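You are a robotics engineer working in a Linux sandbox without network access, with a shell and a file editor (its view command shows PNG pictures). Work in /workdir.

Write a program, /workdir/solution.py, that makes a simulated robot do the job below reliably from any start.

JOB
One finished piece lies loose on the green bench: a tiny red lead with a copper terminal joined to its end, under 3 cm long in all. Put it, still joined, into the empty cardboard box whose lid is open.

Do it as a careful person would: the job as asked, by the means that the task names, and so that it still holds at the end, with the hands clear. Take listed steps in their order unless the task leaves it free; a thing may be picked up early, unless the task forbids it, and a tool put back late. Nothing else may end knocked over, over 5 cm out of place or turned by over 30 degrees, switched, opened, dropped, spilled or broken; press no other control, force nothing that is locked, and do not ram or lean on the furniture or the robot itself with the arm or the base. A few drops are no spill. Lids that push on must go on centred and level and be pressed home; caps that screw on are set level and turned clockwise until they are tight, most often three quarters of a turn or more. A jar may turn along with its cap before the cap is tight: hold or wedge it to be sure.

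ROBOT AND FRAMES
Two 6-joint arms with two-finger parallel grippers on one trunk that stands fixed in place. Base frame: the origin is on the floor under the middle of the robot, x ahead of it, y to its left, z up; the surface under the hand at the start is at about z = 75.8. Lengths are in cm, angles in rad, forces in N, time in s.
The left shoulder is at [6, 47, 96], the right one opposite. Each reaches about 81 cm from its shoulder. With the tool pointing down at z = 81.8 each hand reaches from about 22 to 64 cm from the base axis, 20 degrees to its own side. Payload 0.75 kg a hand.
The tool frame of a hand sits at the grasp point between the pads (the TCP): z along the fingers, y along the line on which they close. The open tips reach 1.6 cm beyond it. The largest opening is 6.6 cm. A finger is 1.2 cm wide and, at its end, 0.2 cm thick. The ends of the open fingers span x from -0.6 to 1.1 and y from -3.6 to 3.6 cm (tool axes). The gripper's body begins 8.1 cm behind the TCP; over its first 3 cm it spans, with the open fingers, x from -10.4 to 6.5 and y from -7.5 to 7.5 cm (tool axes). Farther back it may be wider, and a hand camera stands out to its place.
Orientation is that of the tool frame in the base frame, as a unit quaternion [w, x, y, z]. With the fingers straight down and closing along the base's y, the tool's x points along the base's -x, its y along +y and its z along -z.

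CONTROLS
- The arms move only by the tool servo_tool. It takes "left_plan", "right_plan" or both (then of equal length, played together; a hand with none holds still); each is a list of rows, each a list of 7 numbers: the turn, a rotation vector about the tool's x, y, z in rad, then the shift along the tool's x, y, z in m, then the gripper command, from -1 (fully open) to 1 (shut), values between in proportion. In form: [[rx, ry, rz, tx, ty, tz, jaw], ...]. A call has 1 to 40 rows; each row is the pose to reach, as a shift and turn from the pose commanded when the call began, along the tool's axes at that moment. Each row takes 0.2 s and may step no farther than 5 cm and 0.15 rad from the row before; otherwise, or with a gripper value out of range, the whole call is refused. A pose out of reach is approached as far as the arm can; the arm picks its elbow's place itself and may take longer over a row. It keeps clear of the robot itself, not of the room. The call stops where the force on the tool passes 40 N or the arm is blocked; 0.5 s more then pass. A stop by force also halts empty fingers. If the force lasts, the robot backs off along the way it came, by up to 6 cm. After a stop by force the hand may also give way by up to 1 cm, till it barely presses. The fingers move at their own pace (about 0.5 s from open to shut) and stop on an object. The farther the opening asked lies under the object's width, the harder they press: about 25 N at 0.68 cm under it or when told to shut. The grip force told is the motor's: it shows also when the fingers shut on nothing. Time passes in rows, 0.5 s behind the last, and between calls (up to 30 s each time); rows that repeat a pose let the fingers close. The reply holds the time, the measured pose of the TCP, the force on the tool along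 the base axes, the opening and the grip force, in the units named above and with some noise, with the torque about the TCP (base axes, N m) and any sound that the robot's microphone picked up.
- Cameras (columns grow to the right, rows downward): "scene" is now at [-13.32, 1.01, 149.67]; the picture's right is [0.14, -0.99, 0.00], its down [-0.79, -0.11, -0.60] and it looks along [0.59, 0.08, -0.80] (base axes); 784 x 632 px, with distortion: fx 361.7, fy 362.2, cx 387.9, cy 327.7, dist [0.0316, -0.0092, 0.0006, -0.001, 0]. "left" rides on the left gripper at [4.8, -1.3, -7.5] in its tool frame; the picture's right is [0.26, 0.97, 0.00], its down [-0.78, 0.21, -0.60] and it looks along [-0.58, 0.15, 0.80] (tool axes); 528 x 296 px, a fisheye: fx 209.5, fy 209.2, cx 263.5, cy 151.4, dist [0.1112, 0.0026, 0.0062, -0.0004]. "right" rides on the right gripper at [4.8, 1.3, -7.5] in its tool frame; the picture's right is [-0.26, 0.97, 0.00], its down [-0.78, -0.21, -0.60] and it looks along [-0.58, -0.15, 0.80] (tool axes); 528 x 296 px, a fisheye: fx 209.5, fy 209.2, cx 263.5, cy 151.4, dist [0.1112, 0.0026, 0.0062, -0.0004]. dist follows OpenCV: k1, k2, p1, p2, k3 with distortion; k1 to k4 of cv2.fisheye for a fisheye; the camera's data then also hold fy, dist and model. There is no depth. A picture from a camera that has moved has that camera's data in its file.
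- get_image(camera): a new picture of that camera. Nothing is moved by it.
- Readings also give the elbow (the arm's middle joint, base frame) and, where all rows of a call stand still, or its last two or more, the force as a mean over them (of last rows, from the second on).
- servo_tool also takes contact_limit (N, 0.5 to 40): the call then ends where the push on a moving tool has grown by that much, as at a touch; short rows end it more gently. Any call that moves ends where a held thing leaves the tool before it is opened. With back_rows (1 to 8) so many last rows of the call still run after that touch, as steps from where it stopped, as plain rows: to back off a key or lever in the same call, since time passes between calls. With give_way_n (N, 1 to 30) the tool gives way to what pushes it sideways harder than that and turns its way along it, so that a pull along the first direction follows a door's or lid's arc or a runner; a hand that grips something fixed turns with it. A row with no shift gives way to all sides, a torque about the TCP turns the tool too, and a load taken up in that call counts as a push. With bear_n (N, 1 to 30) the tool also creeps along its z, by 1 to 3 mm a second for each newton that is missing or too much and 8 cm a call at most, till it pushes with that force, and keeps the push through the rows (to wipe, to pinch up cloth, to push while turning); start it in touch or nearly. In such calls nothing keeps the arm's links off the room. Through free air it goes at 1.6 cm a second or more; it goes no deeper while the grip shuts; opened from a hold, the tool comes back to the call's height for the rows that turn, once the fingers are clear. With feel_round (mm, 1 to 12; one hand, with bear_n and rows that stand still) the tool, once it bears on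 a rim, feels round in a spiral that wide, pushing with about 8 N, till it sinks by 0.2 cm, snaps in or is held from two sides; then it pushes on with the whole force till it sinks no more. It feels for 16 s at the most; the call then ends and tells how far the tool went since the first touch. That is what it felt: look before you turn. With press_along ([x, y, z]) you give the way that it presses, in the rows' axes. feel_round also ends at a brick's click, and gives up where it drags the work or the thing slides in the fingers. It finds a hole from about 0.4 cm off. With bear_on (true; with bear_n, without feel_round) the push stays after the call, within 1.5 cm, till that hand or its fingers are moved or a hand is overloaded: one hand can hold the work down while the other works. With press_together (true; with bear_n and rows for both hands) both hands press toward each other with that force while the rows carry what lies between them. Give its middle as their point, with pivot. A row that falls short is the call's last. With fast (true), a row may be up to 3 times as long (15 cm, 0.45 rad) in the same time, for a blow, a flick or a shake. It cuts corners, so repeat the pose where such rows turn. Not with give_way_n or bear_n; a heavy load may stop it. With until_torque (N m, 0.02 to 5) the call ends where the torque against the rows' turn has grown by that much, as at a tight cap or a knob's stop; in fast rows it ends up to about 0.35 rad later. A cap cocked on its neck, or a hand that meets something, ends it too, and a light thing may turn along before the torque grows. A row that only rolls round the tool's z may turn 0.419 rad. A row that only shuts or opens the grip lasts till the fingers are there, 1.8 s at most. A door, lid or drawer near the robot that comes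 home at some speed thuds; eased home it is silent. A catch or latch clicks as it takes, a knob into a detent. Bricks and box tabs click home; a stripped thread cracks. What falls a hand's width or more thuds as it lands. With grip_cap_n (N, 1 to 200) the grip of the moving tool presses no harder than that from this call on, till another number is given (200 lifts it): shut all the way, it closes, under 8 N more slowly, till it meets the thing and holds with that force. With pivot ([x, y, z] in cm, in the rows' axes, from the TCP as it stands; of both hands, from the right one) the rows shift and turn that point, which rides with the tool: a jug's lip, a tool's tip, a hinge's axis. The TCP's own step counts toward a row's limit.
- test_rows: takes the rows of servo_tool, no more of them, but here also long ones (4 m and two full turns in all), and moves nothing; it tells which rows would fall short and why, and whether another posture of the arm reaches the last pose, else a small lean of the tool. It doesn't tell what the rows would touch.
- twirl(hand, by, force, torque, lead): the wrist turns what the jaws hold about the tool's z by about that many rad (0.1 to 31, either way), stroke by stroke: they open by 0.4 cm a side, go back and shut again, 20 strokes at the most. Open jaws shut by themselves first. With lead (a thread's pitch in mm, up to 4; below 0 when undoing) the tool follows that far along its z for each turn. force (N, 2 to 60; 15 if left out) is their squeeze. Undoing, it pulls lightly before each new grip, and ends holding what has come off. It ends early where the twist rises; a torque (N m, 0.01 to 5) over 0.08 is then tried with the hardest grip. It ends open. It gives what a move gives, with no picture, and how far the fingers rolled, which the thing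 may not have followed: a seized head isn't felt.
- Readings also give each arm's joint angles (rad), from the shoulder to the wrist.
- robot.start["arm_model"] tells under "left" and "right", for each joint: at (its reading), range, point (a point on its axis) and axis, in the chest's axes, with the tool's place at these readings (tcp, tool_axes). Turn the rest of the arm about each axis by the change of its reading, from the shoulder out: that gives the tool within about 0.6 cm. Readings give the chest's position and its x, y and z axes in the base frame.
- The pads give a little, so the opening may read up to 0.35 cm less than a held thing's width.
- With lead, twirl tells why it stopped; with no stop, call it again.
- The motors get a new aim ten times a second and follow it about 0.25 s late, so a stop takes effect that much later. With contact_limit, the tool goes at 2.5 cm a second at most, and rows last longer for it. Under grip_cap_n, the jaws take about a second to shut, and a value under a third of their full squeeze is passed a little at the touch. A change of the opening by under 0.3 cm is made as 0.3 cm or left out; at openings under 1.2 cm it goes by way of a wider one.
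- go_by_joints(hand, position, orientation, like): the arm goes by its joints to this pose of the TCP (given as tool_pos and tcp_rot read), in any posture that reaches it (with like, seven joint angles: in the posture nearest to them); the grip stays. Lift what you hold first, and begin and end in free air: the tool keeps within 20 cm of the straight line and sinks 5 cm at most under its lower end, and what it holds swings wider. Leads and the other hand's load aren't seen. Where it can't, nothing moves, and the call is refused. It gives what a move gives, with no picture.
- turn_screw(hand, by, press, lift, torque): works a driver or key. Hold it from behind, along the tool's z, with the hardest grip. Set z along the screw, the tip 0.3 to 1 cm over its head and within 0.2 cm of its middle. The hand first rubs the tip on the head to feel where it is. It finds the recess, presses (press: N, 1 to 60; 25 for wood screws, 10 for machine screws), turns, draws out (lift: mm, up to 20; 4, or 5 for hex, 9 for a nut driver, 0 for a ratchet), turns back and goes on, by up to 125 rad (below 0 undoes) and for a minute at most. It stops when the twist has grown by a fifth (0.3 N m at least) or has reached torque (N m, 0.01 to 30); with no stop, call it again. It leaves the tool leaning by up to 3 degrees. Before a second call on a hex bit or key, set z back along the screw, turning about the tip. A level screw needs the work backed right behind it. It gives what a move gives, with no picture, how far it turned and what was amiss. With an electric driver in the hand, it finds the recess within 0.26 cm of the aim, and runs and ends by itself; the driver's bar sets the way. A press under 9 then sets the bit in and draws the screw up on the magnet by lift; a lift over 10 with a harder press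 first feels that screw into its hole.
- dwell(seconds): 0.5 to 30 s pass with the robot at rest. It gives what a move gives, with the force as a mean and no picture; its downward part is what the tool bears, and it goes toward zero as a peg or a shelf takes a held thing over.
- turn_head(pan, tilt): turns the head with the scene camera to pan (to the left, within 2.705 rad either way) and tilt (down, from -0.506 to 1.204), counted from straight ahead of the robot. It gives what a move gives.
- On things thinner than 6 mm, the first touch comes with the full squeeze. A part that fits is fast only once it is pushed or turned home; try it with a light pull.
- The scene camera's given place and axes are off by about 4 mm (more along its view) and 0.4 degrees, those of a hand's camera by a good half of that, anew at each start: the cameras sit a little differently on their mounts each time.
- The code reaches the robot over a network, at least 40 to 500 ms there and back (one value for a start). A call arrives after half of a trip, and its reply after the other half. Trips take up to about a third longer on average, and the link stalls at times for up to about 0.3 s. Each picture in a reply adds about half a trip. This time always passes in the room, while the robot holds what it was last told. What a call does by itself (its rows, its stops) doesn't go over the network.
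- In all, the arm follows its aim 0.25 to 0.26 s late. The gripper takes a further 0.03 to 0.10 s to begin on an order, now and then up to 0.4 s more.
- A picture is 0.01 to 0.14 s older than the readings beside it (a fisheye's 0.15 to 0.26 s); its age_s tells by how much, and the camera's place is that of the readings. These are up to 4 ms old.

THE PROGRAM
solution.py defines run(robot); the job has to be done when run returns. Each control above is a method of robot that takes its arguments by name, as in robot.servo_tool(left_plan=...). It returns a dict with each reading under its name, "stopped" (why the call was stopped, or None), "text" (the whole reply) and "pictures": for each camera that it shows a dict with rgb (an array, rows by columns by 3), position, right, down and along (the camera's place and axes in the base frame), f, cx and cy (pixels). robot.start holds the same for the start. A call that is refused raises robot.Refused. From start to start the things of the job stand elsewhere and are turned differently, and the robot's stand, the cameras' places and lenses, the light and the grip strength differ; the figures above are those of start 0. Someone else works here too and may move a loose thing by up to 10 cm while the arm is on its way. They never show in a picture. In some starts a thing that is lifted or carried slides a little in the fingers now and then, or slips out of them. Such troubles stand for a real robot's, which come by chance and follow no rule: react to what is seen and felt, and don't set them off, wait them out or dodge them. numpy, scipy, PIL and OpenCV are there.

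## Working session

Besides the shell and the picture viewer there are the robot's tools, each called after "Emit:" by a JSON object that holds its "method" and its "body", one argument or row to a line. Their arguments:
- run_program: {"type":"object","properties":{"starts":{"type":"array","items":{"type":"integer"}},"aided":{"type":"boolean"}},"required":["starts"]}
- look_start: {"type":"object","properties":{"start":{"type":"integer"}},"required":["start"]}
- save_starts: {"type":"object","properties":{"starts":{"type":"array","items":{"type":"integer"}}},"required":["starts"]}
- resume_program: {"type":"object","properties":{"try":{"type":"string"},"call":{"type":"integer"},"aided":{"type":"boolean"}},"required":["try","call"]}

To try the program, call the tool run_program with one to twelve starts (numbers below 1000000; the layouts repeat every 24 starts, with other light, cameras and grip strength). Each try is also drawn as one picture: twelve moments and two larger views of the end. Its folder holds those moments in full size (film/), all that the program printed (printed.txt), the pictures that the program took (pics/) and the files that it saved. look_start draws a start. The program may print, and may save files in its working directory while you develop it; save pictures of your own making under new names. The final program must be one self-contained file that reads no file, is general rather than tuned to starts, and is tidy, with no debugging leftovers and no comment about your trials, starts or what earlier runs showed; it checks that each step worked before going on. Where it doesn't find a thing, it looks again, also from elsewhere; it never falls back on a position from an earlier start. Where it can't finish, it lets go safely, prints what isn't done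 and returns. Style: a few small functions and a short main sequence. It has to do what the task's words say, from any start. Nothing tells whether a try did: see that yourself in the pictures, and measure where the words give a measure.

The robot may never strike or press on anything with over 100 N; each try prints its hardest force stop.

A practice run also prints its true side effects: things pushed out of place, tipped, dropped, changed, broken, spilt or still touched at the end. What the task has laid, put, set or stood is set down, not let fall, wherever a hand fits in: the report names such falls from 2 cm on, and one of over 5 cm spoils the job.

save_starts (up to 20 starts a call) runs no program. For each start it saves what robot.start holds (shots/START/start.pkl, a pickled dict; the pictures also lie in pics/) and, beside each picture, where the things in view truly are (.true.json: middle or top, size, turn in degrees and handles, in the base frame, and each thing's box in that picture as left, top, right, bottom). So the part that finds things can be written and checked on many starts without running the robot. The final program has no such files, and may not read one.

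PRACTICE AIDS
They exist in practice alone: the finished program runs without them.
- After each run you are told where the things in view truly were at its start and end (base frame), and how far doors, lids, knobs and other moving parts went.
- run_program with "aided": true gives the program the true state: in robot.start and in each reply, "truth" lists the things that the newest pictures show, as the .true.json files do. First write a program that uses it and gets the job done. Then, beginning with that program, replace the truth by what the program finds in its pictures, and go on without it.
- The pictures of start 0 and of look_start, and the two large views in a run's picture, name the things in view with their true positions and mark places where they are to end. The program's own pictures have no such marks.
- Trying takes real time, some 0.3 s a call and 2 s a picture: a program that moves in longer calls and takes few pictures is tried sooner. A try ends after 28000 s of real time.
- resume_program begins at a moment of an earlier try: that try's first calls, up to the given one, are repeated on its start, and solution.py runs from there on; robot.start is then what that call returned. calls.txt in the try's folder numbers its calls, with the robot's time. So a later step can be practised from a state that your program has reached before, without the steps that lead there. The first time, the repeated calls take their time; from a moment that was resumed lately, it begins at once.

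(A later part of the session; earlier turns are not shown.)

```bash
cd /workdir && wc -l core.py debug_tail.py && cat core.py
```

```text
  810 core.py
   65 debug_tail.py
  875 total
"""Pick the tiny lead with its terminal off the green bench and set it down in the open box.

Lengths are in cm, angles in rad, and places in the base frame unless stated otherwise.
A hand pose is six numbers: the middle of the fingertips (3), the hand's yaw, and its lean
(a rotation vector about the base's x and y).
"""
from collections import namedtuple
from itertools import product

import cv2
import numpy as np
from scipy.optimize import least_squares
from scipy.spatial.transform import Rotation

BENCH_Z = 76.0
PIECE_Z = BENCH_Z + 0.2
CARRY_Z = BENCH_Z + 17.0
# Along the piece from the middle of its red sleeve: where an upright hand grips it, and the terminal's end.
GRIP_AT, TERMINAL_END = -0.1, 1.7
LEAST_RED = 0.045  # how much the sleeve must stand out from the bench
WORK_MIDDLE, WORK_RADIUS = (42.0, 0.0), 40.0
HEAD_POSES = ((0.0, 0.95), (0.3, 0.8), (-0.3, 1.05))

# The box in its own frame: origin under its middle, y towards the hinge of the lid.
HALF_WIDTH, HALF_LENGTH, FLOOR, RIM = 4.5, 7.5, 0.4, 6.5
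HINGE = np.array([0.0, HALF_LENGTH, RIM])
LID_AXES = Rotation.from_euler("x", 30, degrees=True).as_matrix()
LID_LENGTH, FLAP = 15.0, 1.4

SHOULDERS = {"left": np.array([6.0, 47.0, 96.0]), "right": np.array([6.0, -47.0, 96.0])}
TIP = np.array([0.38, 0.0, 1.6])  # middle of the fingertips in the tool frame
TIP_TO_WRIST, EASY_REACH, FULL_REACH = 21.6, 57.0, 59.5
MAX_ROLL, MAX_LEAN, SHOULDER_SLACK = 2.5, 0.8, 0.04
GRASP_GAP, RELEASE_GAP, FULL_GAP = 2.0, 1.3, 6.6
TOUCH_N, GRIP_N = 4.0, 8.0
LEAST_DIP = 0.09  # how far the gripping hand leans towards the terminal at least
# Rail, cameras and wrist of the hand: least x, greatest x, half width in y, distance behind the tips.
HAND_BLOCKS = ((-2.6, 2.0, 7.5, 8.6), (0.0, 6.4, 2.2, 8.5), (-11.3, 0.0, 2.6, 9.9), (-3.7, 3.3, 3.5, 9.5))
# How far a hand may truly be turned (3) and shifted (3) from its readings.
HAND_SPREAD = np.array([0.05, 0.05, 0.05, 0.8, 0.8, 0.4])
FULL_DOUBT = np.diag(HAND_SPREAD ** 2)
# Planning costs: of passing the piece to the other arm, and of a pose that is too bad to try.
RELAY_COST, HOPELESS = 4.0, 20.0

Box = namedtuple("Box", "x y yaw")
Piece = namedtuple("Piece", "place yaw")  # the middle of the red lead, and the way from there to the terminal


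# ---------------------------------------------------------------- geometry

def turn(vector):
    return Rotation.from_rotvec(vector).as_matrix()


def yaw_turn(angle):
    return turn([0.0, 0.0, angle])


def length(vectors):
    return np.linalg.norm(vectors, axis=-1)


def unit(vectors):
    return vectors / length(vectors)[..., None]


def bearing(vectors):
    return np.arctan2(vectors[..., 1], vectors[..., 0])


def wrap(angle, period=2 * np.pi):
    return (angle + period / 2) % period - period / 2


def lattice(*values):
    return np.array(list(product(*values)), float)


def grid(xs, ys, z):
    return np.stack(np.broadcast_arrays(xs[:, None], ys, z), -1)


def from_box(box, points):
    return np.asarray(points) @ yaw_turn(box.yaw).T + [box.x, box.y, BENCH_Z]


def to_box(box, points):
    return (np.asarray(points) - [box.x, box.y, BENCH_Z]) @ yaw_turn(box.yaw)


def from_lid(points):
    return points @ LID_AXES.T + HINGE


def hand_axes(poses):
    lean, yaw = poses[..., [4, 5, 5]] * [1, 1, 0], poses[..., [3, 3, 3]] * [0, 0, 1]
    return turn(lean) @ turn(yaw) @ np.diag([-1.0, 1.0, -1.0])


def jaw(gap):
    return 1 - 2 * gap / FULL_GAP


def estimate(misfit, mean, doubt, tolerances=(None,)):
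    """Least squares with a prior: value, covariance, surprise. Ever narrower tolerances shed outliers."""
    weights = np.linalg.cholesky(np.linalg.inv(doubt)).T

    def errors(change, tolerance):
        miss = misfit(mean + change)
        return np.r_[miss if tolerance is None else 0.5 * miss / np.hypot(miss, tolerance), weights @ change]

    change = np.zeros(len(mean))
    for tolerance in tolerances:
        fit = least_squares(errors, change, x_scale=np.sqrt(np.diag(doubt)), args=(tolerance,), max_nfev=25)
        change = fit.x
    return mean + change, np.linalg.inv(fit.jac.T @ fit.jac), 2 * fit.cost


# ---------------------------------------------------------------- cameras

def picture(robot, camera):
    return robot.get_image(camera=camera)["pictures"][camera]


def view_axes(pic):
    return np.array([pic["right"], pic["down"], pic["along"]])


def sight_line(pic, points):
    """Directions to points in the camera's own axes."""
    return unit((points - pic["position"]) @ view_axes(pic).T)


def sample(pic, image, points):
    """Values of an image of this camera at a two-dimensional array of points; zero out of view."""
    x, y, z = np.moveaxis(sight_line(pic, points), -1, 0)
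    k, side = pic["dist"], np.hypot(x, y) + 1e-9
    angle = np.minimum(np.arctan2(side, z), 1.5)
    if pic["model"] == "fisheye":
        radius = angle * np.polyval([*k[3::-1], 1.0], angle ** 2)
    else:
        radius = np.tan(angle) * np.polyval([k[4], k[1], k[0], 1.0], np.tan(angle) ** 2)
    pixels = pic["cx"] + pic["f"] * radius * x / side, pic["cy"] + pic["fy"] * radius * y / side
    return cv2.remap(image, *np.float32(np.where(angle < 1.05, pixels, -1e4)), cv2.INTER_LINEAR)


def rays(pic, pixels):
    lens = np.array([[pic["f"], 0, pic["cx"]], [0, pic["fy"], pic["cy"]], [0, 0, 1]])
    undistort = cv2.fisheye.undistortPoints if pic["model"] == "fisheye" else cv2.undistortPoints
    flat = undistort(np.float64(pixels).reshape(-1, 1, 2), lens, np.float64(pic["dist"])).reshape(-1, 2)
    return unit(np.c_[flat, np.ones(len(flat))] @ view_axes(pic))


def top_view(pic, middle, radius, step):
    """A round part of the picture laid flat on the bench, and the place of each of its pixels."""
    ticks = np.arange(-radius - 1, radius + 1, step)
    places = grid(middle[0] + ticks, middle[1] + ticks, PIECE_Z)
    inside = np.hypot(ticks[:, None], ticks) < radius
    return np.float32(sample(pic, pic["rgb"], places) * inside[..., None]), places


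def hsv(rgb):
    return cv2.split(cv2.cvtColor(np.float32(rgb) / 255, cv2.COLOR_RGB2HSV))


def is_bench(rgb):
    hue, sat, val = hsv(rgb)
    return (hue > 110) & (hue < 180) & (sat > 0.2) & (val > 0.14)


def is_card(rgb):
    hue, sat, val = hsv(rgb)
    return ((hue > 35) & (hue < 85) & (sat > 0.2) & (val > 0.35)) | ((val > 0.9) & (sat <= 0.2))


def square(size):
    return np.ones([int(size / 2) * 2 + 1] * 2, np.uint8)


def blur(image, sigma):
    return cv2.GaussianBlur(image, (0, 0), sigma)


# ---------------------------------------------------------------- seeing the box

def box_guesses(pic):
    """Rough poses that put card over the body and the open lid, and bench around the foot."""
    rgb = blur(pic["rgb"], 0.8)
    card, bench = np.float32(is_card(rgb)), np.float32(is_bench(rgb))
    across, along = np.linspace(-3.9, 3.9, 3), np.linspace(-6.9, 6.9, 5)
    tests = ((0.5, card - bench, lattice(across, along, [0.5, RIM])),
             (0.4, card - bench, from_lid(lattice(across, np.linspace(2, LID_LENGTH - 0.6, 5), [0]))),
             (0.3, bench, np.r_[lattice([-6.5, 6.5], along, [0]), lattice(across, [-9.5], [0])]))
    ticks = np.arange(-WORK_RADIUS, WORK_RADIUS)
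    middles = lattice(WORK_MIDDLE[0] + ticks, WORK_MIDDLE[1] + ticks, [BENCH_Z])
    middles = middles[sample(pic, card, middles[:, None] + [0, 0, RIM])[:, 0] > 0.5]
    guesses = []
    for yaw in np.radians(np.arange(0, 360, 7.5)) if len(middles) else []:
        scores = sum(weight * sample(pic, image, middles[:, None] + points @ yaw_turn(yaw).T).mean(1)
                     for weight, image, points in tests)
        guesses.append((scores.max(), Box(*middles[scores.argmax(), :2], yaw)))
    return [box for score, box in sorted(guesses, reverse=True)[:8] if score > 0.65]


def card_border(pic):
    """Rays through the pixels that are halfway up a step from bench to card."""
    rgb = blur(pic["rgb"], 0.8)
    red = np.float32(rgb[..., 0])
    level = red - (cv2.dilate(red, square(7)) + cv2.erode(red, square(7))) / 2
    near_both = np.all([cv2.dilate(cv2.erode(np.uint8(mask), square(3)), square(9))
                        for mask in (is_card(rgb), is_bench(rgb))], 0)
    pixels = []
    for right, down in ((1, 0), (0, 1)):
        beside = np.roll(level, (-down, -right), (0, 1))
        rows, cols = np.nonzero((near_both & (level * beside < 0))[:-1, :-1])
        share = level[rows, cols] / (level - beside)[rows, cols]
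        pixels.extend(np.c_[cols + right * share, rows + down * share])
    return rays(pic, pixels[::2]) if pixels else np.zeros((0, 3))


def outline_misses(box, eye, directions):
    """The angle by which each ray from the eye passes outside the box and its lid (inside: below zero)."""
    sides = [-HALF_WIDTH, HALF_WIDTH]
    misses = []
    for part in (lattice(sides, [-HALF_LENGTH, HALF_LENGTH], [0, RIM]),
                 from_lid(lattice(sides, [0, LID_LENGTH], [0])),
                 from_lid(lattice(sides, [LID_LENGTH], [0, FLAP]))):
        corners = unit(from_box(box, part) - eye)
        normals = unit(np.cross(corners[:, None], corners)[~np.eye(len(corners), dtype=bool)])
        outline = normals[(normals @ corners.T).max(1) < 1e-9]
        misses.append((directions @ outline.T).max(1))
    return np.min(misses, 0)


def find_box(pic, last=None):
    """The open box in a picture, or None. The pose in which it was last seen is one more guess."""
    border, pixel = card_border(pic), 1 / pic["f"]

    def misses(values):
        return outline_misses(Box(*values[:3]), pic["position"] + [0, 0, values[3]], border)

    best, best_match = None, 40
    for guess in ([last] if last else []) + box_guesses(pic):
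        values, _, _ = estimate(misses, np.r_[guess, 0], np.diag([2, 2, 0.1, 0.4]) ** 2, (4 * pixel, 1.5 * pixel))
        match = np.sum(np.abs(misses(values)) < 1.5 * pixel)
        if match > best_match:
            best, best_match = Box(*values[:3]), match
    return best


# ---------------------------------------------------------------- seeing the piece

def stand_out(top, bench, step):
    """How much warmer and how much redder than the bench around it each pixel of a top view is."""
    share = blur(np.float32(bench), 0.8 / step)
    ground = blur(top * bench[..., None], 0.8 / step) / (share[..., None] + 1e-3)
    excess = blur(top - ground, 0.08 / step) / (ground[..., 1:2] + 20)
    # Red is measured off the plane of the bench's colour and the greys, so shade and glints don't count.
    return excess[..., 0] * (share > 0.3), np.sum(excess * unit(np.cross(ground + [0, 1, 0], [1, 1, 1])), -1)


def sliver(points):
    """Width, length and direction (either way round) of a patch of points."""
    spreads, axes = np.linalg.eigh(np.cov(points[:, :2].T))
    return *np.sqrt(12 * np.abs(spreads)), axes[:, 1]


def find_piece(pic, middle=WORK_MIDDLE, radius=WORK_RADIUS, step=0.1):
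    """The likeliest sliver with a red part that lies alone on the bench near middle, or None."""
    top, places = top_view(pic, middle, radius, step)
    bench = is_bench(top)
    warm, red = stand_out(top, bench, step)
    bulky = cv2.dilate(cv2.erode(np.uint8(~bench), square(1.5 / step)), square(2.0 / step))
    warm[bulky > 0] = 0
    blobs = np.uint8(warm > np.maximum(0.12, 0.3 * cv2.dilate(warm, square(0.8 / step))))
    blobs = cv2.morphologyEx(blobs, cv2.MORPH_CLOSE, square(0.3 / step))
    _, labels, stats, _ = cv2.connectedComponentsWithStats(blobs)
    best, best_score = None, LEAST_RED
    for label in np.nonzero(np.abs(stats[:, cv2.CC_STAT_AREA] * step ** 2 - 1.5) < 1.2)[0]:
        blob = labels == label
        points, redness = places[blob], red[blob]
        width, size, axis = sliver(points)
        distance = cv2.distanceTransform(np.uint8(~blob), cv2.DIST_L2, 3) * step
        score = redness.max() * bench[(distance > 0.4) & (distance < 0.9)].mean() ** 4
        if 1.4 < size < 3.3 and width < 1.1 and score > best_score:
            lead = points[redness > 0.5 * redness.max()].mean(0)
            ends = [warm[length(places[..., :2] - lead[:2] - 1.4 * way) < 0.4].clip(0).sum() for way in (axis, -axis)]
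            best, best_score = Piece(lead, bearing(axis if ends[0] > ends[1] else -axis)), score
    return best


def follow_piece(pic, piece, step=0.04):
    """The piece by its red sleeve alone, for views in which the fingers crowd it. None if it has gone."""
    top, places = top_view(pic, piece.place, 2.5, step)
    _, red = stand_out(top, is_bench(top), step)
    peak = np.argmax(red / (1 + (length(places - piece.place) / 1.5) ** 4))
    _, labels = cv2.connectedComponents(np.uint8(red > 0.6 * red.flat[peak]))
    sleeve = places[labels == labels.flat[peak]]
    if red.flat[peak] < LEAST_RED or not 0.1 < len(sleeve) * step ** 2 < 1.0:
        return None
    return Piece(sleeve.mean(0), piece.yaw + wrap(bearing(sliver(sleeve)[2]) - piece.yaw, np.pi))


def shows_piece_inside(pic, box):
    """Whether a red spot lies on the part of the box's floor that the picture shows."""
    floor = grid(np.arange(-HALF_WIDTH, HALF_WIDTH, 0.1), np.arange(-HALF_LENGTH, HALF_LENGTH, 0.1), FLOOR)
    eye = to_box(box, pic["position"])
    at_rim = floor + (eye - floor) * (RIM - FLOOR) / (eye[2] - FLOOR)
    in_view = np.all(np.abs(at_rim[..., :2]) < [HALF_WIDTH - 0.8, HALF_LENGTH - 0.8], -1)
    top = blur(sample(pic, pic["rgb"], from_box(box, floor)), 0.8)
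    (hue, sat, _), (card_hue, card_sat, card_val) = hsv(top), hsv(cv2.medianBlur(top, 13))
    card = cv2.erode(np.uint8((card_hue > 20) & (card_hue < 85) & (card_sat > 0.3) & (card_val > 0.2)), square(7))
    return np.sum(in_view & (card > 0) & (sat > 0.3) & (wrap(card_hue - hue, 360) > 6)) >= 8


def fingertip_shift(pic, tip, axes, gap):
    """How far (tool frame) the dark fingertips show from their due place in the picture of their own camera."""
    corner, runs = np.array([0.5, gap / 2, 0.0]), np.linspace(0.2, 0.8, 5)[:, None]
    outline = np.r_[corner + runs * [-1, 0, 0], corner + runs * [-0.4, 1, 0]]
    outward = np.repeat([[0, -0.08, 0], [0.08, 0, 0]], len(runs), 0)
    ticks = np.arange(-0.8, 0.8, 0.025)
    shifts, light = lattice(ticks, ticks, [0]), np.log(np.float32(pic["rgb"][..., 1]) + 10)
    beside, within = (sample(pic, light, tip + (shifts[:, None] + np.r_[points, points * [1, -1, 1]]) @ axes.T)
                      for points in (outline + outward, outline - outward))
    contrast = np.tanh((beside - within) / 0.4).mean(1)
    return shifts[contrast.argmax()] * (contrast.max() > 0.2)


# ---------------------------------------------------------------- one arm

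class Arm:
    """An arm, with a running estimate of how far its hand truly is from where it is read."""

    def __init__(self, robot, side):
        self.robot, self.side = robot, side
        self.readings = robot.start
        self.parted = False  # whether the terminal was heard to pop off, and not to snap back on
        self.error, self.doubt = np.zeros(6), FULL_DOUBT
< truncated lines 343-476 >
... matched = np.abs(misses(error)) < 2.5 * pixel
        if matched.sum() < max(50, 0.5 * len(border)) or np.any(np.abs(error) > 4 * HAND_SPREAD):
            return False
        self.error, self.doubt = error, doubt
        return True


# ---------------------------------------------------------------- planning

def box_shell(box):
    """Points on the walls and the lid of the box."""
    across, along = np.linspace(-HALF_WIDTH, HALF_WIDTH, 10), np.linspace(-HALF_LENGTH, HALF_LENGTH, 16)
    heights, up_lid = [2.5, 4.5, RIM], np.linspace(1, LID_LENGTH, 15)
    walls = np.r_[lattice(across[[0, -1]], along, heights), lattice(across, along[[0, -1]], heights)]
    lid = np.r_[lattice(across[::3], up_lid, [0]), lattice(across, [LID_LENGTH], [0, FLAP])]
    return from_box(box, np.r_[walls, from_lid(lid)])


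def clearance(poses, gap, points, overhang=(0.0, 0.0, 0.0)):
    """Room between the points and the hand, with what it holds, as it comes in along its fingers to each pose."""
    x, y, z = np.moveaxis(np.float32((points - poses[:, None, :3]) @ hand_axes(poses)), -1, 0)
    y, taper = np.abs(y), 0.4 * np.clip(-z, 0, 6.2)
    parts = [(np.abs(x) - 0.6 - taper, y - gap / 2 - 0.25 - taper, z),
             (np.abs(x - overhang[0] / 2) - abs(overhang[0]) / 2, y - 0.4, z - max(overhang[2], 0))]
    parts += [(np.maximum(low - x, x - high), y - half, 1.3 * (z + behind)) for low, high, half, behind in HAND_BLOCKS]
    room = [np.linalg.norm(np.maximum(part, 0), axis=0) + np.minimum(np.max(part, 0), 0) for part in parts]
    return np.min(room, axis=(0, 2))


def crowding(room, wanted):
    return 1.5 * np.maximum(wanted - room, 0) ** 2 / wanted + 4 * np.maximum(0.7 - room, 0) + 6 * np.maximum(-room, 0)


def strain(arm, poses):
    """The cost of stretching, rolling and leaning the arm to each pose."""
    wrist = arm.wrist(poses)
    excess = (length(wrist) - FULL_REACH, 10 * (np.abs(poses[:, 3] - bearing(wrist)) - MAX_ROLL),
              20 * (length(poses[:, 4:]) - MAX_LEAN))
    return 8 * np.maximum(excess, 0).sum(0) + 0.2 * np.maximum(length(wrist) - EASY_REACH, 0) ** 2


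def best_pose(arm, low, high, cost):
    """The cheapest pose between two places that the arm can take, and its cost, by a narrowing search."""
    yaw_now, ahead, groups = arm.pose()[3], bearing(low - SHOULDERS[arm.side]), np.arange(10)
    low, high = np.r_[low, ahead - MAX_ROLL, -MAX_LEAN, -MAX_LEAN], np.r_[high, ahead + MAX_ROLL, MAX_LEAN, MAX_LEAN]
    random = np.random.default_rng(0)
    poses = random.uniform(low, high, (len(groups), 150, 6))
    poses[..., 3] = np.linspace(low[3], high[3], len(groups))[:, None]
    for scatter in np.geomspace(0.12, 0.003, 30):
        flat = poses.reshape(-1, 6)
        costs = (cost(flat) + strain(arm, flat) + 0.12 * np.abs(flat[:, 3] - yaw_now)).reshape(len(groups), -1)
        best = poses[groups, costs.argmin(1)]
        poses = np.clip(best[:, None] + scatter * (high - low) * random.normal(size=(len(groups), 40, 6)), low, high)
        poses[:, 0] = best
    return best[costs.min(1).argmin()], costs.min()


def dip(poses, piece):
    """How far the hand leans along the piece, towards its terminal."""
    return -hand_axes(poses)[..., 2] @ yaw_turn(piece.yaw)[:, 0]


def grip_spot(piece, dipped=LEAST_DIP):
    """Where the fingertips belong: on the sleeve, but not so far forward that they pinch the joint."""
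    return np.r_[piece.place[:2], BENCH_Z] + (GRIP_AT - 0.4 * dipped) * yaw_turn(piece.yaw)[:, 0]


def plan_grasp(arm, piece, box):
    """Pose and cost for taking the piece by its sleeve."""
    shell, spot = box_shell(box), grip_spot(piece)

    def cost(poses):
        askew, lean = wrap(poses[:, 3] - piece.yaw, np.pi), length(poses[:, 4:])
        # The corners of the tips that lie over the sleeve have to be the lowest, or they ride over it.
        raised = np.maximum(LEAST_DIP - dip(poses, piece), 0)
        return (crowding(clearance(poses, GRASP_GAP, shell), 3.0) + 10 * askew ** 2 + 2 * lean + 8 * lean ** 2
                + 10 * raised + 40 * raised ** 2 + 50 * hand_axes(poses)[:, 2, 1] ** 2)

    return best_pose(arm, spot, spot, cost)


def plan_release(arm, box):
    """Pose and cost for letting go on the floor of the box, or as low over it as the hand fits."""
    shell, lowest, overhang = box_shell(box), FLOOR + 0.4, arm.overhang * arm.holds()

    def cost(poses):
        tip, end = to_box(box, poses[:, :3]), to_box(box, poses[:, :3] + hand_axes(poses) @ overhang)
        stray = np.maximum(np.abs([tip, end])[..., :2] - [HALF_WIDTH - 2.2, HALF_LENGTH - 2.5], 0).sum((0, 2))
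        # The terminal must not be the first to meet the floor: that would bend the joint.
        droop = np.maximum(lowest + 0.3 - end[:, 2], 0) * arm.holds()
        fall, lean = tip[:, 2] - lowest, length(poses[:, 4:])
        return (crowding(clearance(poses, RELEASE_GAP, shell, overhang), 2.0) + 10 * (stray + droop)
                + 1.5 * fall + 0.2 * fall ** 2 + lean + 2 * lean ** 2 + 0.05 * length((tip + end)[:, :2] / 2))

    middle = from_box(box, [0, 0, lowest])
    return best_pose(arm, middle - [5, 5, 0], middle + [5, 5, 3.5], cost)


def choose_arm(arms, piece, box):
    """The arm that is to pick the piece up, though the other may have to put it in the box; or None."""
    grasps, releases = [plan_grasp(arm, piece, box)[1] for arm in arms], [plan_release(arm, box)[1] for arm in arms]
    costs = np.add.outer(grasps, releases) + RELAY_COST * (1 - np.eye(2))
    picker, packer = np.unravel_index(costs.argmin(), costs.shape)
    return arms[picker] if max(grasps[picker], releases[packer]) < HOPELESS else None


def free_spot(pic, box):
    """A bare place on the bench, away from the box, that both arms reach as easily as may be."""
    top, places = top_view(pic, WORK_MIDDLE, WORK_RADIUS, 1.0)
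    bare = cv2.distanceTransform(np.uint8(is_bench(top)), cv2.DIST_L2, 3)
    off_box = length(places[:, :, None, :2] - box_shell(box)[:, :2]).min(-1)
    stretch = np.max([length(places - shoulder) for shoulder in SHOULDERS.values()], 0)
    cost = stretch - 10 * np.minimum(bare, 4.5) - 2 * np.minimum(off_box, 8)
    return places.reshape(-1, 3)[cost.argmin()]


# ---------------------------------------------------------------- steps

def withdraw(arm, z=CARRY_Z):
    """Draw the hand back along its fingers to about this height. False if it stays lower."""
    pose = arm.pose()
    for _ in range(3):
        if arm.pose()[2] < z - 1.5 and arm.unload():
            arm.move(arm.at_height(pose, z), step=1.3)
    return arm.pose()[2] >= z - 1.5


def park(arm):
    """Take the hand up and to its own side, out of the scene camera's way."""
    home = np.array([23.0, 0.87 * SHOULDERS[arm.side][1], BENCH_Z + 30, 0, 0, 0])
    if not arm.holds():
        arm.gap = GRASP_GAP
    for _ in range(3):
        if length(arm.pose()[:3] - home[:3]) > 6 and withdraw(arm):
            arm.move(home, step=4.0, rest=0)


def survey(robot, box):
    """The box and the piece on the bench as the head sees them; None for what it doesn't."""
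    seen = piece = None
    for pan, tilt in HEAD_POSES:
        robot.turn_head(pan=pan, tilt=tilt)
        pic = picture(robot, "scene")
        seen, piece = find_box(pic, box) or seen, find_piece(pic) or piece
        if seen and piece:
            break
    return seen, piece


def search_by_hand(arms, find):
    """Look down on the bench from many places, till find sees its thing in a picture."""
    for arm in arms:
        arm.gap = FULL_GAP
        for x in (28.0, 40.0, 52.0):
            lookout = np.array([x, 0.3 * SHOULDERS[arm.side][1], BENCH_Z + 24, 0, 0, 0])
            arm.move(arm.at_height(lookout, lookout[2], EASY_REACH))
            found = find(arm.look())
            if found:
                break
        park(arm)
        if found:
            return found
    return None


def still_there(robot, piece, box):
    """False if the head sees the piece or the box in a new place."""
    pic = picture(robot, "scene")
    piece_now, box_now = find_piece(pic, piece.place, 14) or piece, find_box(pic, box) or box
    return length(piece_now.place - piece.place) < 1 and length(box_shell(box_now) - box_shell(box)).max() < 2


def touch_bench(arm, aim):
    """Rest the fingertips lightly on the bench and take the hand's height from that. False if that fails."""
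    if not arm.move(arm.at_height(aim, arm.pose()[2]), rest=10, bear_n=TOUCH_N):
        return False
    slope = np.abs(hand_axes(arm.pose())[2])
    offset = BENCH_Z + 0.5 * slope[0] + arm.gap / 2 * slope[1] - arm.read_hand()[0][2]
    return arm.learn(lambda error: (error[5:] - offset) / 0.1)


def straddle(arm, piece, aim):
    """From above, rest the open fingertips on the bench at either side of the piece. The piece as seen, or None."""
    arm.gap = GRASP_GAP
    if not (withdraw(arm, BENCH_Z + 3) and arm.settle(aim, 3.0, 0.5)):
        return None
    arm.align_to_fingers()
    return (arm.align_to_piece(piece) and arm.settle(aim, 1.0, 0.25) and arm.align_to_piece(piece)
            and touch_bench(arm, aim) and follow_piece(arm.look(), piece))


def grip_miss(arm, piece):
    """How far the grip spot lies from the fingertips, along the piece and across it."""
    return (grip_spot(piece, dip(arm.pose(), piece)) - arm.pose()[:3]) @ yaw_turn(piece.yaw) * [1, 1, 0]


def close_in(arm, piece, grasp):
    """Bring the fingers almost shut round the right part of the sleeve. The piece as seen, or None."""
    allowance = np.array([0.15, 0.0, 0.0])
    for attempt in range(10):
        aim = grip_spot(piece, dip(grasp, piece)) + yaw_turn(piece.yaw) @ allowance
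        piece = straddle(arm, piece, np.r_[aim, grasp[3:]])
        if not piece:
            return None
        miss = grip_miss(arm, piece)
        if length(miss) < 0.45:
            # Closing fingers let the hand skid, and a tilted hand loses touch: so touch and look once more.
            arm.set_fingers(1.3, 0.8)
            piece = touch_bench(arm, arm.pose()) and follow_piece(arm.look(), piece)
            if not piece or abs(grip_miss(arm, piece)[0]) < 0.1 + 0.015 * attempt:
                return piece
            miss[0] = grip_miss(arm, piece)[0]
            arm.set_fingers(RELEASE_GAP)
        allowance += miss / (attempt + 1.4)
    return None


def grip(arm, piece):
    """Shut the fingers by stages, so that they straighten the piece before they squeeze it."""
    pose = arm.pose()
    arm.overhang = (piece.place + TERMINAL_END * yaw_turn(piece.yaw)[:, 0] - pose[:3]) @ hand_axes(pose) * [1, 0, 1]
    arm.set_fingers(0.46, 0, 0)
    return arm.holds()


def pick(arm, piece, box):
    """Come down on the piece by sight, grip it and lift it in one piece. False if that didn't work."""
    arm.gap = GRASP_GAP
    for height in (CARRY_Z - BENCH_Z, 11.0, 7.5):
        grasp, _ = plan_grasp(arm, piece, box)
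        piece = arm.settle(grasp, height, 1.0) and still_there(arm.robot, piece, box) and arm.align_to_piece(piece)
        if not piece:
            return False
    piece = close_in(arm, piece, grasp)
    return bool(piece) and grip(arm, piece) and withdraw(arm) and arm.holds() and not arm.parted


def let_go(arm, pose):
    """Lower the piece to a pose and open the fingers there. False if it didn't get that low."""
    if not arm.settle(pose, pose[2] - BENCH_Z + 2, 0.4):
        return False
    for _ in range(3):
        if arm.pose()[2] > pose[2] + 0.3:
            arm.move(arm.at_height(pose, pose[2]), step=0.7)
    if not arm.holds() or arm.pose()[2] > pose[2] + 1.0:
        return False
    arm.set_fingers(RELEASE_GAP)
    return True


def hover_over_box(arm, box):
    """Bring the hand over the box by sight. The pose for letting go, or None if that didn't work."""
    for height, within in ((CARRY_Z - BENCH_Z, 1.5), (RIM + 6, 0.8)):
        release, _ = plan_release(arm, box)
        if not (arm.settle(release, height, within) and arm.align_to_box(box)):
            return None
    return release


def put_in_box(arm, box):
    """Set the held piece down in the box. False if the fingers didn't open there."""
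    release = hover_over_box(arm, box)
    return (release is not None and arm.settle(release, RIM + 1.5, 0.4) and arm.align_to_box(box)
            and arm.settle(release, RIM - 1, 0.4) and let_go(arm, release))


def put_on_bench(arm, box):
    """Set the held piece down where either arm can take it up again. False if it is still held."""
    park(arm)
    spot = Piece(free_spot(picture(arm.robot, "scene"), box), 0.0)
    pose, _ = plan_grasp(arm, spot, box)
    for _ in range(4):
        if arm.holds() and arm.settle(pose, CARRY_Z - BENCH_Z, 1.5):
            let_go(arm, pose + [0, 0, 0.6, 0, 0, 0])
    return not arm.holds()


def deliver(arm, arms, box):
    """Take the held piece to the box, wherever that stands by now. True if it is then seen inside."""
    for _ in range(3):
        box = find_box(picture(arm.robot, "scene"), box) or box
        costs = {each: plan_release(each, box)[1] for each in arms}
        if not arm.holds() or costs[arm] > min(HOPELESS, min(costs.values()) + RELAY_COST):
            break
        if put_in_box(arm, box):
            return seen_in_box(arm, box, (9.0, 17.0))
        park(arm)
    return False


def seen_in_box(arm, box, heights):
    for height in heights:
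        withdraw(arm, BENCH_Z + height)
        if shows_piece_inside(arm.look(), box):
            return True
    return False


def look_into_box(arms, box):
    arm = min(arms, key=lambda arm: plan_release(arm, box)[1])
    seen = hover_over_box(arm, box) is not None and seen_in_box(arm, box, (12.0, 18.0))
    park(arm)
    return seen


def pack_piece(robot, arms):
    """Do the job, starting over after each mishap. What went wrong in the end, or None."""
    box = None
    for _ in range(7):
        for arm in arms:
            park(arm)
        box, piece = survey(robot, box)
        box = box or search_by_hand(arms, find_box)
        if not box:
            return "the open box was not found"
        if not piece and look_into_box(arms, box):
            return None
        piece = piece or search_by_hand(arms, find_piece)
        if not piece:
            return "the piece was not found"
        arm = choose_arm(arms, piece, box)
        if not arm:
            return "the piece or the box is out of reach"
        delivered = pick(arm, piece, box) and deliver(arm, arms, box)
        if arm.holds() and not put_on_bench(arm, box):
            return "it could not be set down"
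        if arm.parted:
            return "its terminal was heard to come off"
        if delivered:
            return None
    return "it could not be picked up and carried there"


def run(robot):
    arms = [Arm(robot, side) for side in SHOULDERS]
    problem = pack_piece(robot, arms)
    for arm in arms:
        park(arm)
    print(f"Not done: the joined piece is not in the box; {problem}." if problem else "The piece lies in the box.")
```

```bash
cd /workdir && cat debug_tail.py && cat chk.py && ls runs | tail -5
```

```text
# ================================================================ debug wrapper
import functools, pickle
np.set_printoptions(suppress=True, precision=2, linewidth=200)
_N = [0]; _LOG = []; _LINES = []
def _p(*a): _LINES.append(' '.join(str(x) for x in a))
def _f(v):
    if isinstance(v, Box): return 'Box(%.2f,%.2f,%.1f)' % (v.x, v.y, np.degrees(v.yaw))
    if isinstance(v, Piece): return 'Piece(%.2f,%.2f,yaw %.0f)' % (*v.place[:2], np.degrees(v.yaw))
    if isinstance(v, Arm): return v.side
    if isinstance(v, np.ndarray) and v.shape == (6,): return str(np.r_[v[:3], np.degrees(v[3:]).round(1)])
    if isinstance(v, (list, tuple)): return '[' + ', '.join(_f(x) for x in v[:5]) + ']'
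    if isinstance(v, dict): return 'pic'
    if isinstance(v, float): return '%.2f' % v
    if isinstance(v, _Proxy) or callable(v): return ''
    return str(v)
_LOUD = ('pick', 'deliver', 'put_in_box', 'put_on_bench', 'survey', 'look_into_box', 'search_by_hand', 'choose_arm')
_QUIET = ('pick', 'deliver', 'put_in_box', 'choose_arm')
def _trace(f, extra=None):
    @functools.wraps(f)
    def g(*a, **k):
        r = f(*a, **k)
        _p('#%d %s(%s) -> %s %s' % (_N[0], f.__name__ + ''.join('_' + x for x in k if x.endswith('_n')), ', '.join(_f(x) for x in a), _f(r), extra(*a) if extra else ''))
        if (f.__name__ in _LOUD and not (f.__name__ in _QUIET and r)) or (f.__name__ in ('align_to_piece', 'align_to_box', 'settle', 'still_there', 'touch_bench', 'shows_piece_inside') and not r): print(_LINES[-1][:110])
        if f.__name__ == 'shows_piece_inside': _LOG.append((_N[0], 'inside', a[0], tuple(a[1]), r))
        return r
    return g
class _Proxy:
    def __init__(s, r): s.r = r; s.start = r.start; s.Refused = r.Refused; s.last = None
    def __getattr__(s, n):
        def call(**k):
            try: r = getattr(s.r, n)(**k)
            except s.Refused as e: print('REFUSED', e); raise
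            _N[0] += 1
            if r.get('truth'):
                t = [(x['name'].split()[-1], x['centre'], x.get('yaw') if x['name'] == 'packing box' else '') for x in r['truth'] if x['name'] in ('joined copper terminal', 'joined red lead', 'packing box')]
                if t != s.last: _p('      truth', t); s.last = t
            if n == 'get_image': _LOG.append((_N[0], k['camera'], r['pictures'][k['camera']], r.get('truth'), s.__dict__.get('rd')))
            elif 'time' in r: s.rd = {a: b for a, b in r.items() if a not in ('text', 'pictures', 'truth')}
            if r.get('stopped'): _p('      STOP', r['stopped'][:200]); print('#%d' % _N[0], _LINES[-1][:130])
            snd = [l for l in r['text'].split('\n') if 'sound' in l or 'hear' in l]
            if snd: _p('      SOUND', snd); print(_LINES[-1])
            return r
        return call
_err = lambda a, *_: 'err %s %s sd %s %s' % (np.degrees(a.error[:3]).round(1), a.error[3:], np.degrees(np.sqrt(np.diag(a.doubt))[:3]).round(1), np.sqrt(np.diag(a.doubt))[3:])
Arm.move = _trace(Arm.move, lambda a, g, *_: 'off %s F %s d %.1f gap %s/%s t %s' % (_f(a.pose() - g), a.reading('force'), length(a.wrist(a.pose())), a.reading('finger_gap'), a.reading('grasp_force'), a.readings['time']))
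Arm.settle = _trace(Arm.settle)
Arm.set_fingers = _trace(Arm.set_fingers, lambda a, *_: 'at %s gap %s/%s' % (_f(a.pose()), a.reading('finger_gap'), a.reading('grasp_force')))
_grip = grip
def grip(arm, piece):
    pose = arm.pose(); ax = hand_axes(pose); d = yaw_turn(piece.yaw); off = (pose[:3] - piece.place) @ d
    r = _grip(arm, piece)
    print('#%d grip %s at %.2f/%.2f skew %.0f dip %.0f side %.0f gap %.2f F %.0f' % (_N[0], arm.side, off[0], off[1], np.degrees(wrap(pose[3] - piece.yaw)), -np.degrees(ax[:, 2] @ d[:, 0]), np.degrees(ax[2, 1]), arm.reading('finger_gap'), arm.reading('grasp_force')))
    return r
for _n in ('align_to_piece', 'align_to_box'): setattr(Arm, _n, _trace(getattr(Arm, _n), _err))
for _n in ('find_box', 'find_piece', 'follow_piece', 'plan_grasp', 'plan_release', 'shows_piece_inside', 'free_spot', 'still_there', 'let_go', 'close_in') + _LOUD:
    if _n in globals(): globals()[_n] = _trace(globals()[_n])
touch_bench = _trace(touch_bench, _err)
_run = run
def run(robot):
    try: _run(_Proxy(robot))
    finally:
        pickle.dump(_LOG, open('log.pkl', 'wb'))
        open('trace.txt', 'w').write('\n'.join(_LINES) + '\n')
import sys,glob,re,ast,numpy as np,core
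for d in sorted(glob.glob(f'runs/{sys.argv[1]}_*'),key=lambda s:int(s.split('start')[1])):
    L=open(d+'/trace.txt').read().split('\n'); last={}; rel=None; out=[]
    for i,l in enumerate(L):
        if l.strip().startswith('truth'):
            t={x[0]:x for x in ast.literal_eval(l.strip()[6:])}
            last.update({k:(v,i) for k,v in t.items()})
            if 'terminal' in t and 'lead' in t: both=(t,i)
        if 'set_fingers' in l and ', 1.30)' in l: rel=(l,dict(last))
        if 'SOUND' in l or 'STOP' in l: out.append(l.strip()[:90])
    b=last['box'][0]; box=core.Box(b[1][0],b[1][1],np.radians(b[2]))
    t,i=both
    T,Ld=np.array(t['terminal'][1]),np.array(t['lead'][1])
    m=re.search(r'at \[(.*?)\] gap (\S+)',rel[0]); 
    dips=[l for l in L if 'plan_release' in l][-1].split('->')[1]
    ins=[l.split('->')[1].strip() for l in L if 'shows_piece_inside' in l]
    print(d[5:],'term',core.to_box(box,T).round(1),'dist %.2f'%np.linalg.norm(T-Ld),'(line %d/%d)'%(i,len(L)),'rel z',m.group(1).split()[2],'gap',m.group(2),'touch',sum('touch_bench' in l for l in L),'cost',dips.split(',')[-1],ins,out)
035_start13
035_start19
035_start21
035_start24
035_start30
```

```bash
cd /workdir && sed -n 336,482p core.py
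```

```text
        self.readings = robot.start
        self.parted = False  # whether the terminal was heard to pop off, and not to snap back on
        self.error, self.doubt = np.zeros(6), FULL_DOUBT
        self.camera_shift = np.zeros(3)  # of the hand's camera on its mount, in the tool frame
        self.gap = FULL_GAP
        self.overhang = np.zeros(3)  # from the fingertips to the held terminal's end, in the tool frame

    def reading(self, name):
        return self.readings[f"{self.side}_{name}"]

    def read_hand(self):
        """The fingertips' middle and the tool's axes, as the motors tell them."""
        axes = Rotation.from_quat(np.roll(self.reading("tcp_rot"), -1)).as_matrix()
        return self.reading("tool_pos") + axes @ TIP, axes

    def wrist(self, poses):
        """From the shoulder to the wrist, with the hand truly at these poses."""
        fingers = hand_axes(poses)[..., 2] @ turn(self.error[:3])
        return poses[..., :3] - self.error[3:] - TIP_TO_WRIST * fingers - SHOULDERS[self.side]

    def pose(self):
        tip, axes = self.read_hand()
        axes = turn(self.error[:3]) @ axes
        lean = Rotation.align_vectors([axes[:, 2]], [[0, 0, -1]])[0].as_rotvec()
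        pose = np.r_[tip + self.error[3:], bearing(-turn(-lean) @ axes[:, 0]), lean[:2]]
        ahead = bearing(self.wrist(pose))
        pose[3] = ahead + wrap(pose[3] - ahead)
        return pose

    def at_height(self, pose, z, reach=None):
        """The pose slid along its fingers to height z, leaning more where the reach demands it."""
        reach = reach or np.clip(length(self.wrist(pose)), EASY_REACH, FULL_REACH)
        fingers = hand_axes(pose)[:, 2]
        pose = np.r_[pose[:3] + fingers * (z - pose[2]) / fingers[2], pose[3:]]
        for _ in range(80):
            wrist = self.wrist(pose)
            if length(wrist) > reach + 0.2:
                pose[4:] += 0.01 * unit(np.cross(wrist, [0, 0, 1]))[:2]
        return pose

    def servo(self, rows, **options):
        """Play rows and listen. False if they were stopped or refused."""
        try:
            self.readings = self.robot.servo_tool(**{f"{self.side}_plan": rows}, **options)
        except self.robot.Refused:
            return False
        for sound in self.readings.get("heard", "").split(", "):
            self.parted = {"pop": True, "snap": False}.get(sound, self.parted)
        return not self.readings["stopped"]

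    def move(self, goal, step=3.0, rest=1, **options):
        """Go straight to a pose and rest there for some rows. False if that didn't run to its end."""
        start = self.pose()
        travel = max(length(goal[:3] - start[:3]), 32 * length(goal[3:] - start[3:]))
        count = int(travel / step) + 1
        if count > 24:
            return all(self.move(pose, step, rest) for pose in ((start + goal) / 2, goal))
        path = np.r_[np.linspace(start, goal, count + 1)[1:], np.tile(goal, (rest, 1))]
        tip, axes = self.read_hand()
        turns = axes.T @ turn(-self.error[:3]) @ hand_axes(path)
        shifts = (path[:, :3] - self.error[3:] - tip) @ axes + TIP - turns @ TIP
        self.doubt = self.doubt + (1 - np.exp(-travel / 80)) * (FULL_DOUBT - self.doubt)
        rows = np.c_[Rotation.from_matrix(turns).as_rotvec(), shifts / 100, np.full(len(path), jaw(self.gap))]
        return self.servo(rows.tolist(), **options)

    def set_fingers(self, *gaps):
        """Take the fingers gently to one opening after the other, with the hand at rest."""
        for gap in gaps:
            self.gap = gap
            self.servo([[0.0] * 6 + [jaw(gap)]] * 2, grip_cap_n=GRIP_N)

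    def settle(self, pose, height, within):
        """Go to this height over a pose, and correct what the soft joints leave. False if it stays far off."""
        goal = self.at_height(pose, BENCH_Z + height)
        for _ in range(4):
            if not self.move(goal):
                return False
            off = length((self.pose() - goal) * [1, 1, 0.5, 5, 8, 8])
            if off < within:
                break
        return off < within + 0.6

    def unload(self):
        """Swing up about the shoulder by its slack. Drawn back without that, the hand first dips."""
        pose, shoulder = self.pose(), SHOULDERS[self.side]
        swing = SHOULDER_SLACK * unit(np.cross(self.wrist(pose), [0, 0, 1]))
        return self.move(np.r_[shoulder + turn(swing) @ (pose[:3] - shoulder), pose[3], pose[4:] + swing[:2]], rest=0)

    def holds(self):
        return self.gap == 0 and 0.08 < self.reading("finger_gap") < 0.6

    def corrected(self, pic, error):
        """The picture of this hand's camera, placed as it is if the hand is off by error."""
        (tip, axes), spin = self.read_hand(), turn(error[:3])
        position = tip + error[3:] + spin @ (pic["position"] + axes @ self.camera_shift - tip)
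        return {**pic, "position": position, **{name: spin @ pic[name] for name in ("right", "down", "along")}}

    def look(self):
        return self.corrected(picture(self.robot, self.side), self.error)

    def learn(self, misfit):
        """Take in a measurement of the hand's error, unless it is too surprising to be true."""
        error, doubt, surprise = estimate(misfit, self.error, self.doubt)
        if surprise < 16:
            self.error, self.doubt = error, doubt
        return surprise < 16

    def align_to_fingers(self):
        """Correct the camera's place on the hand by the sight of the open fingertips."""
        pic = picture(self.robot, self.side)
        self.camera_shift = -fingertip_shift(pic, *self.read_hand(), self.reading("finger_gap"))

    def align_to_piece(self, piece):
        """Correct the hand's pose by the sight of the piece. The piece as seen, or None if it isn't there."""
        raw = picture(self.robot, self.side)
        pic = self.corrected(raw, self.error)
        seen = follow_piece(pic, piece) if self.pose()[2] < BENCH_Z + 5 else find_piece(pic, piece.place, 7, 0.04)
        if not seen or abs(wrap(seen.yaw - piece.yaw, np.pi)) > 0.35:
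            return None
        sight = sight_line(pic, seen.place)
        for _ in range(2):
            if self.learn(lambda error: (sight_line(self.corrected(raw, error), piece.place) - sight) / 0.008):
                return Piece(piece.place, seen.yaw)
            self.doubt = FULL_DOUBT
        return None

    def align_to_box(self, box):
        """Correct the hand's pose by the outline of the box. False if it isn't where it should be."""
        raw = picture(self.robot, self.side)
        border, pixel = card_border(raw), 1 / raw["f"]

        def misses(error):
            return outline_misses(box, self.corrected(raw, error)["position"], border @ turn(error[:3]).T)

        border = border[np.abs(misses(self.error)) < 0.2]
        error, doubt, _ = estimate(misses, self.error, self.doubt, np.array([16, 8, 4, 2]) * pixel)
        matched = np.abs(misses(error)) < 2.5 * pixel
        if matched.sum() < max(50, 0.5 * len(border)) or np.any(np.abs(error) > 4 * HAND_SPREAD):
            return False
        self.error, self.doubt = error, doubt
        return True


# ---------------------------------------------------------------- planning

def box_shell(box):
    """Points on the walls and the lid of the box."""
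```

```bash
cd /workdir && cat core.py debug_tail.py > solution.py && python -c "import solution" && echo ok
```

```text
ok
```

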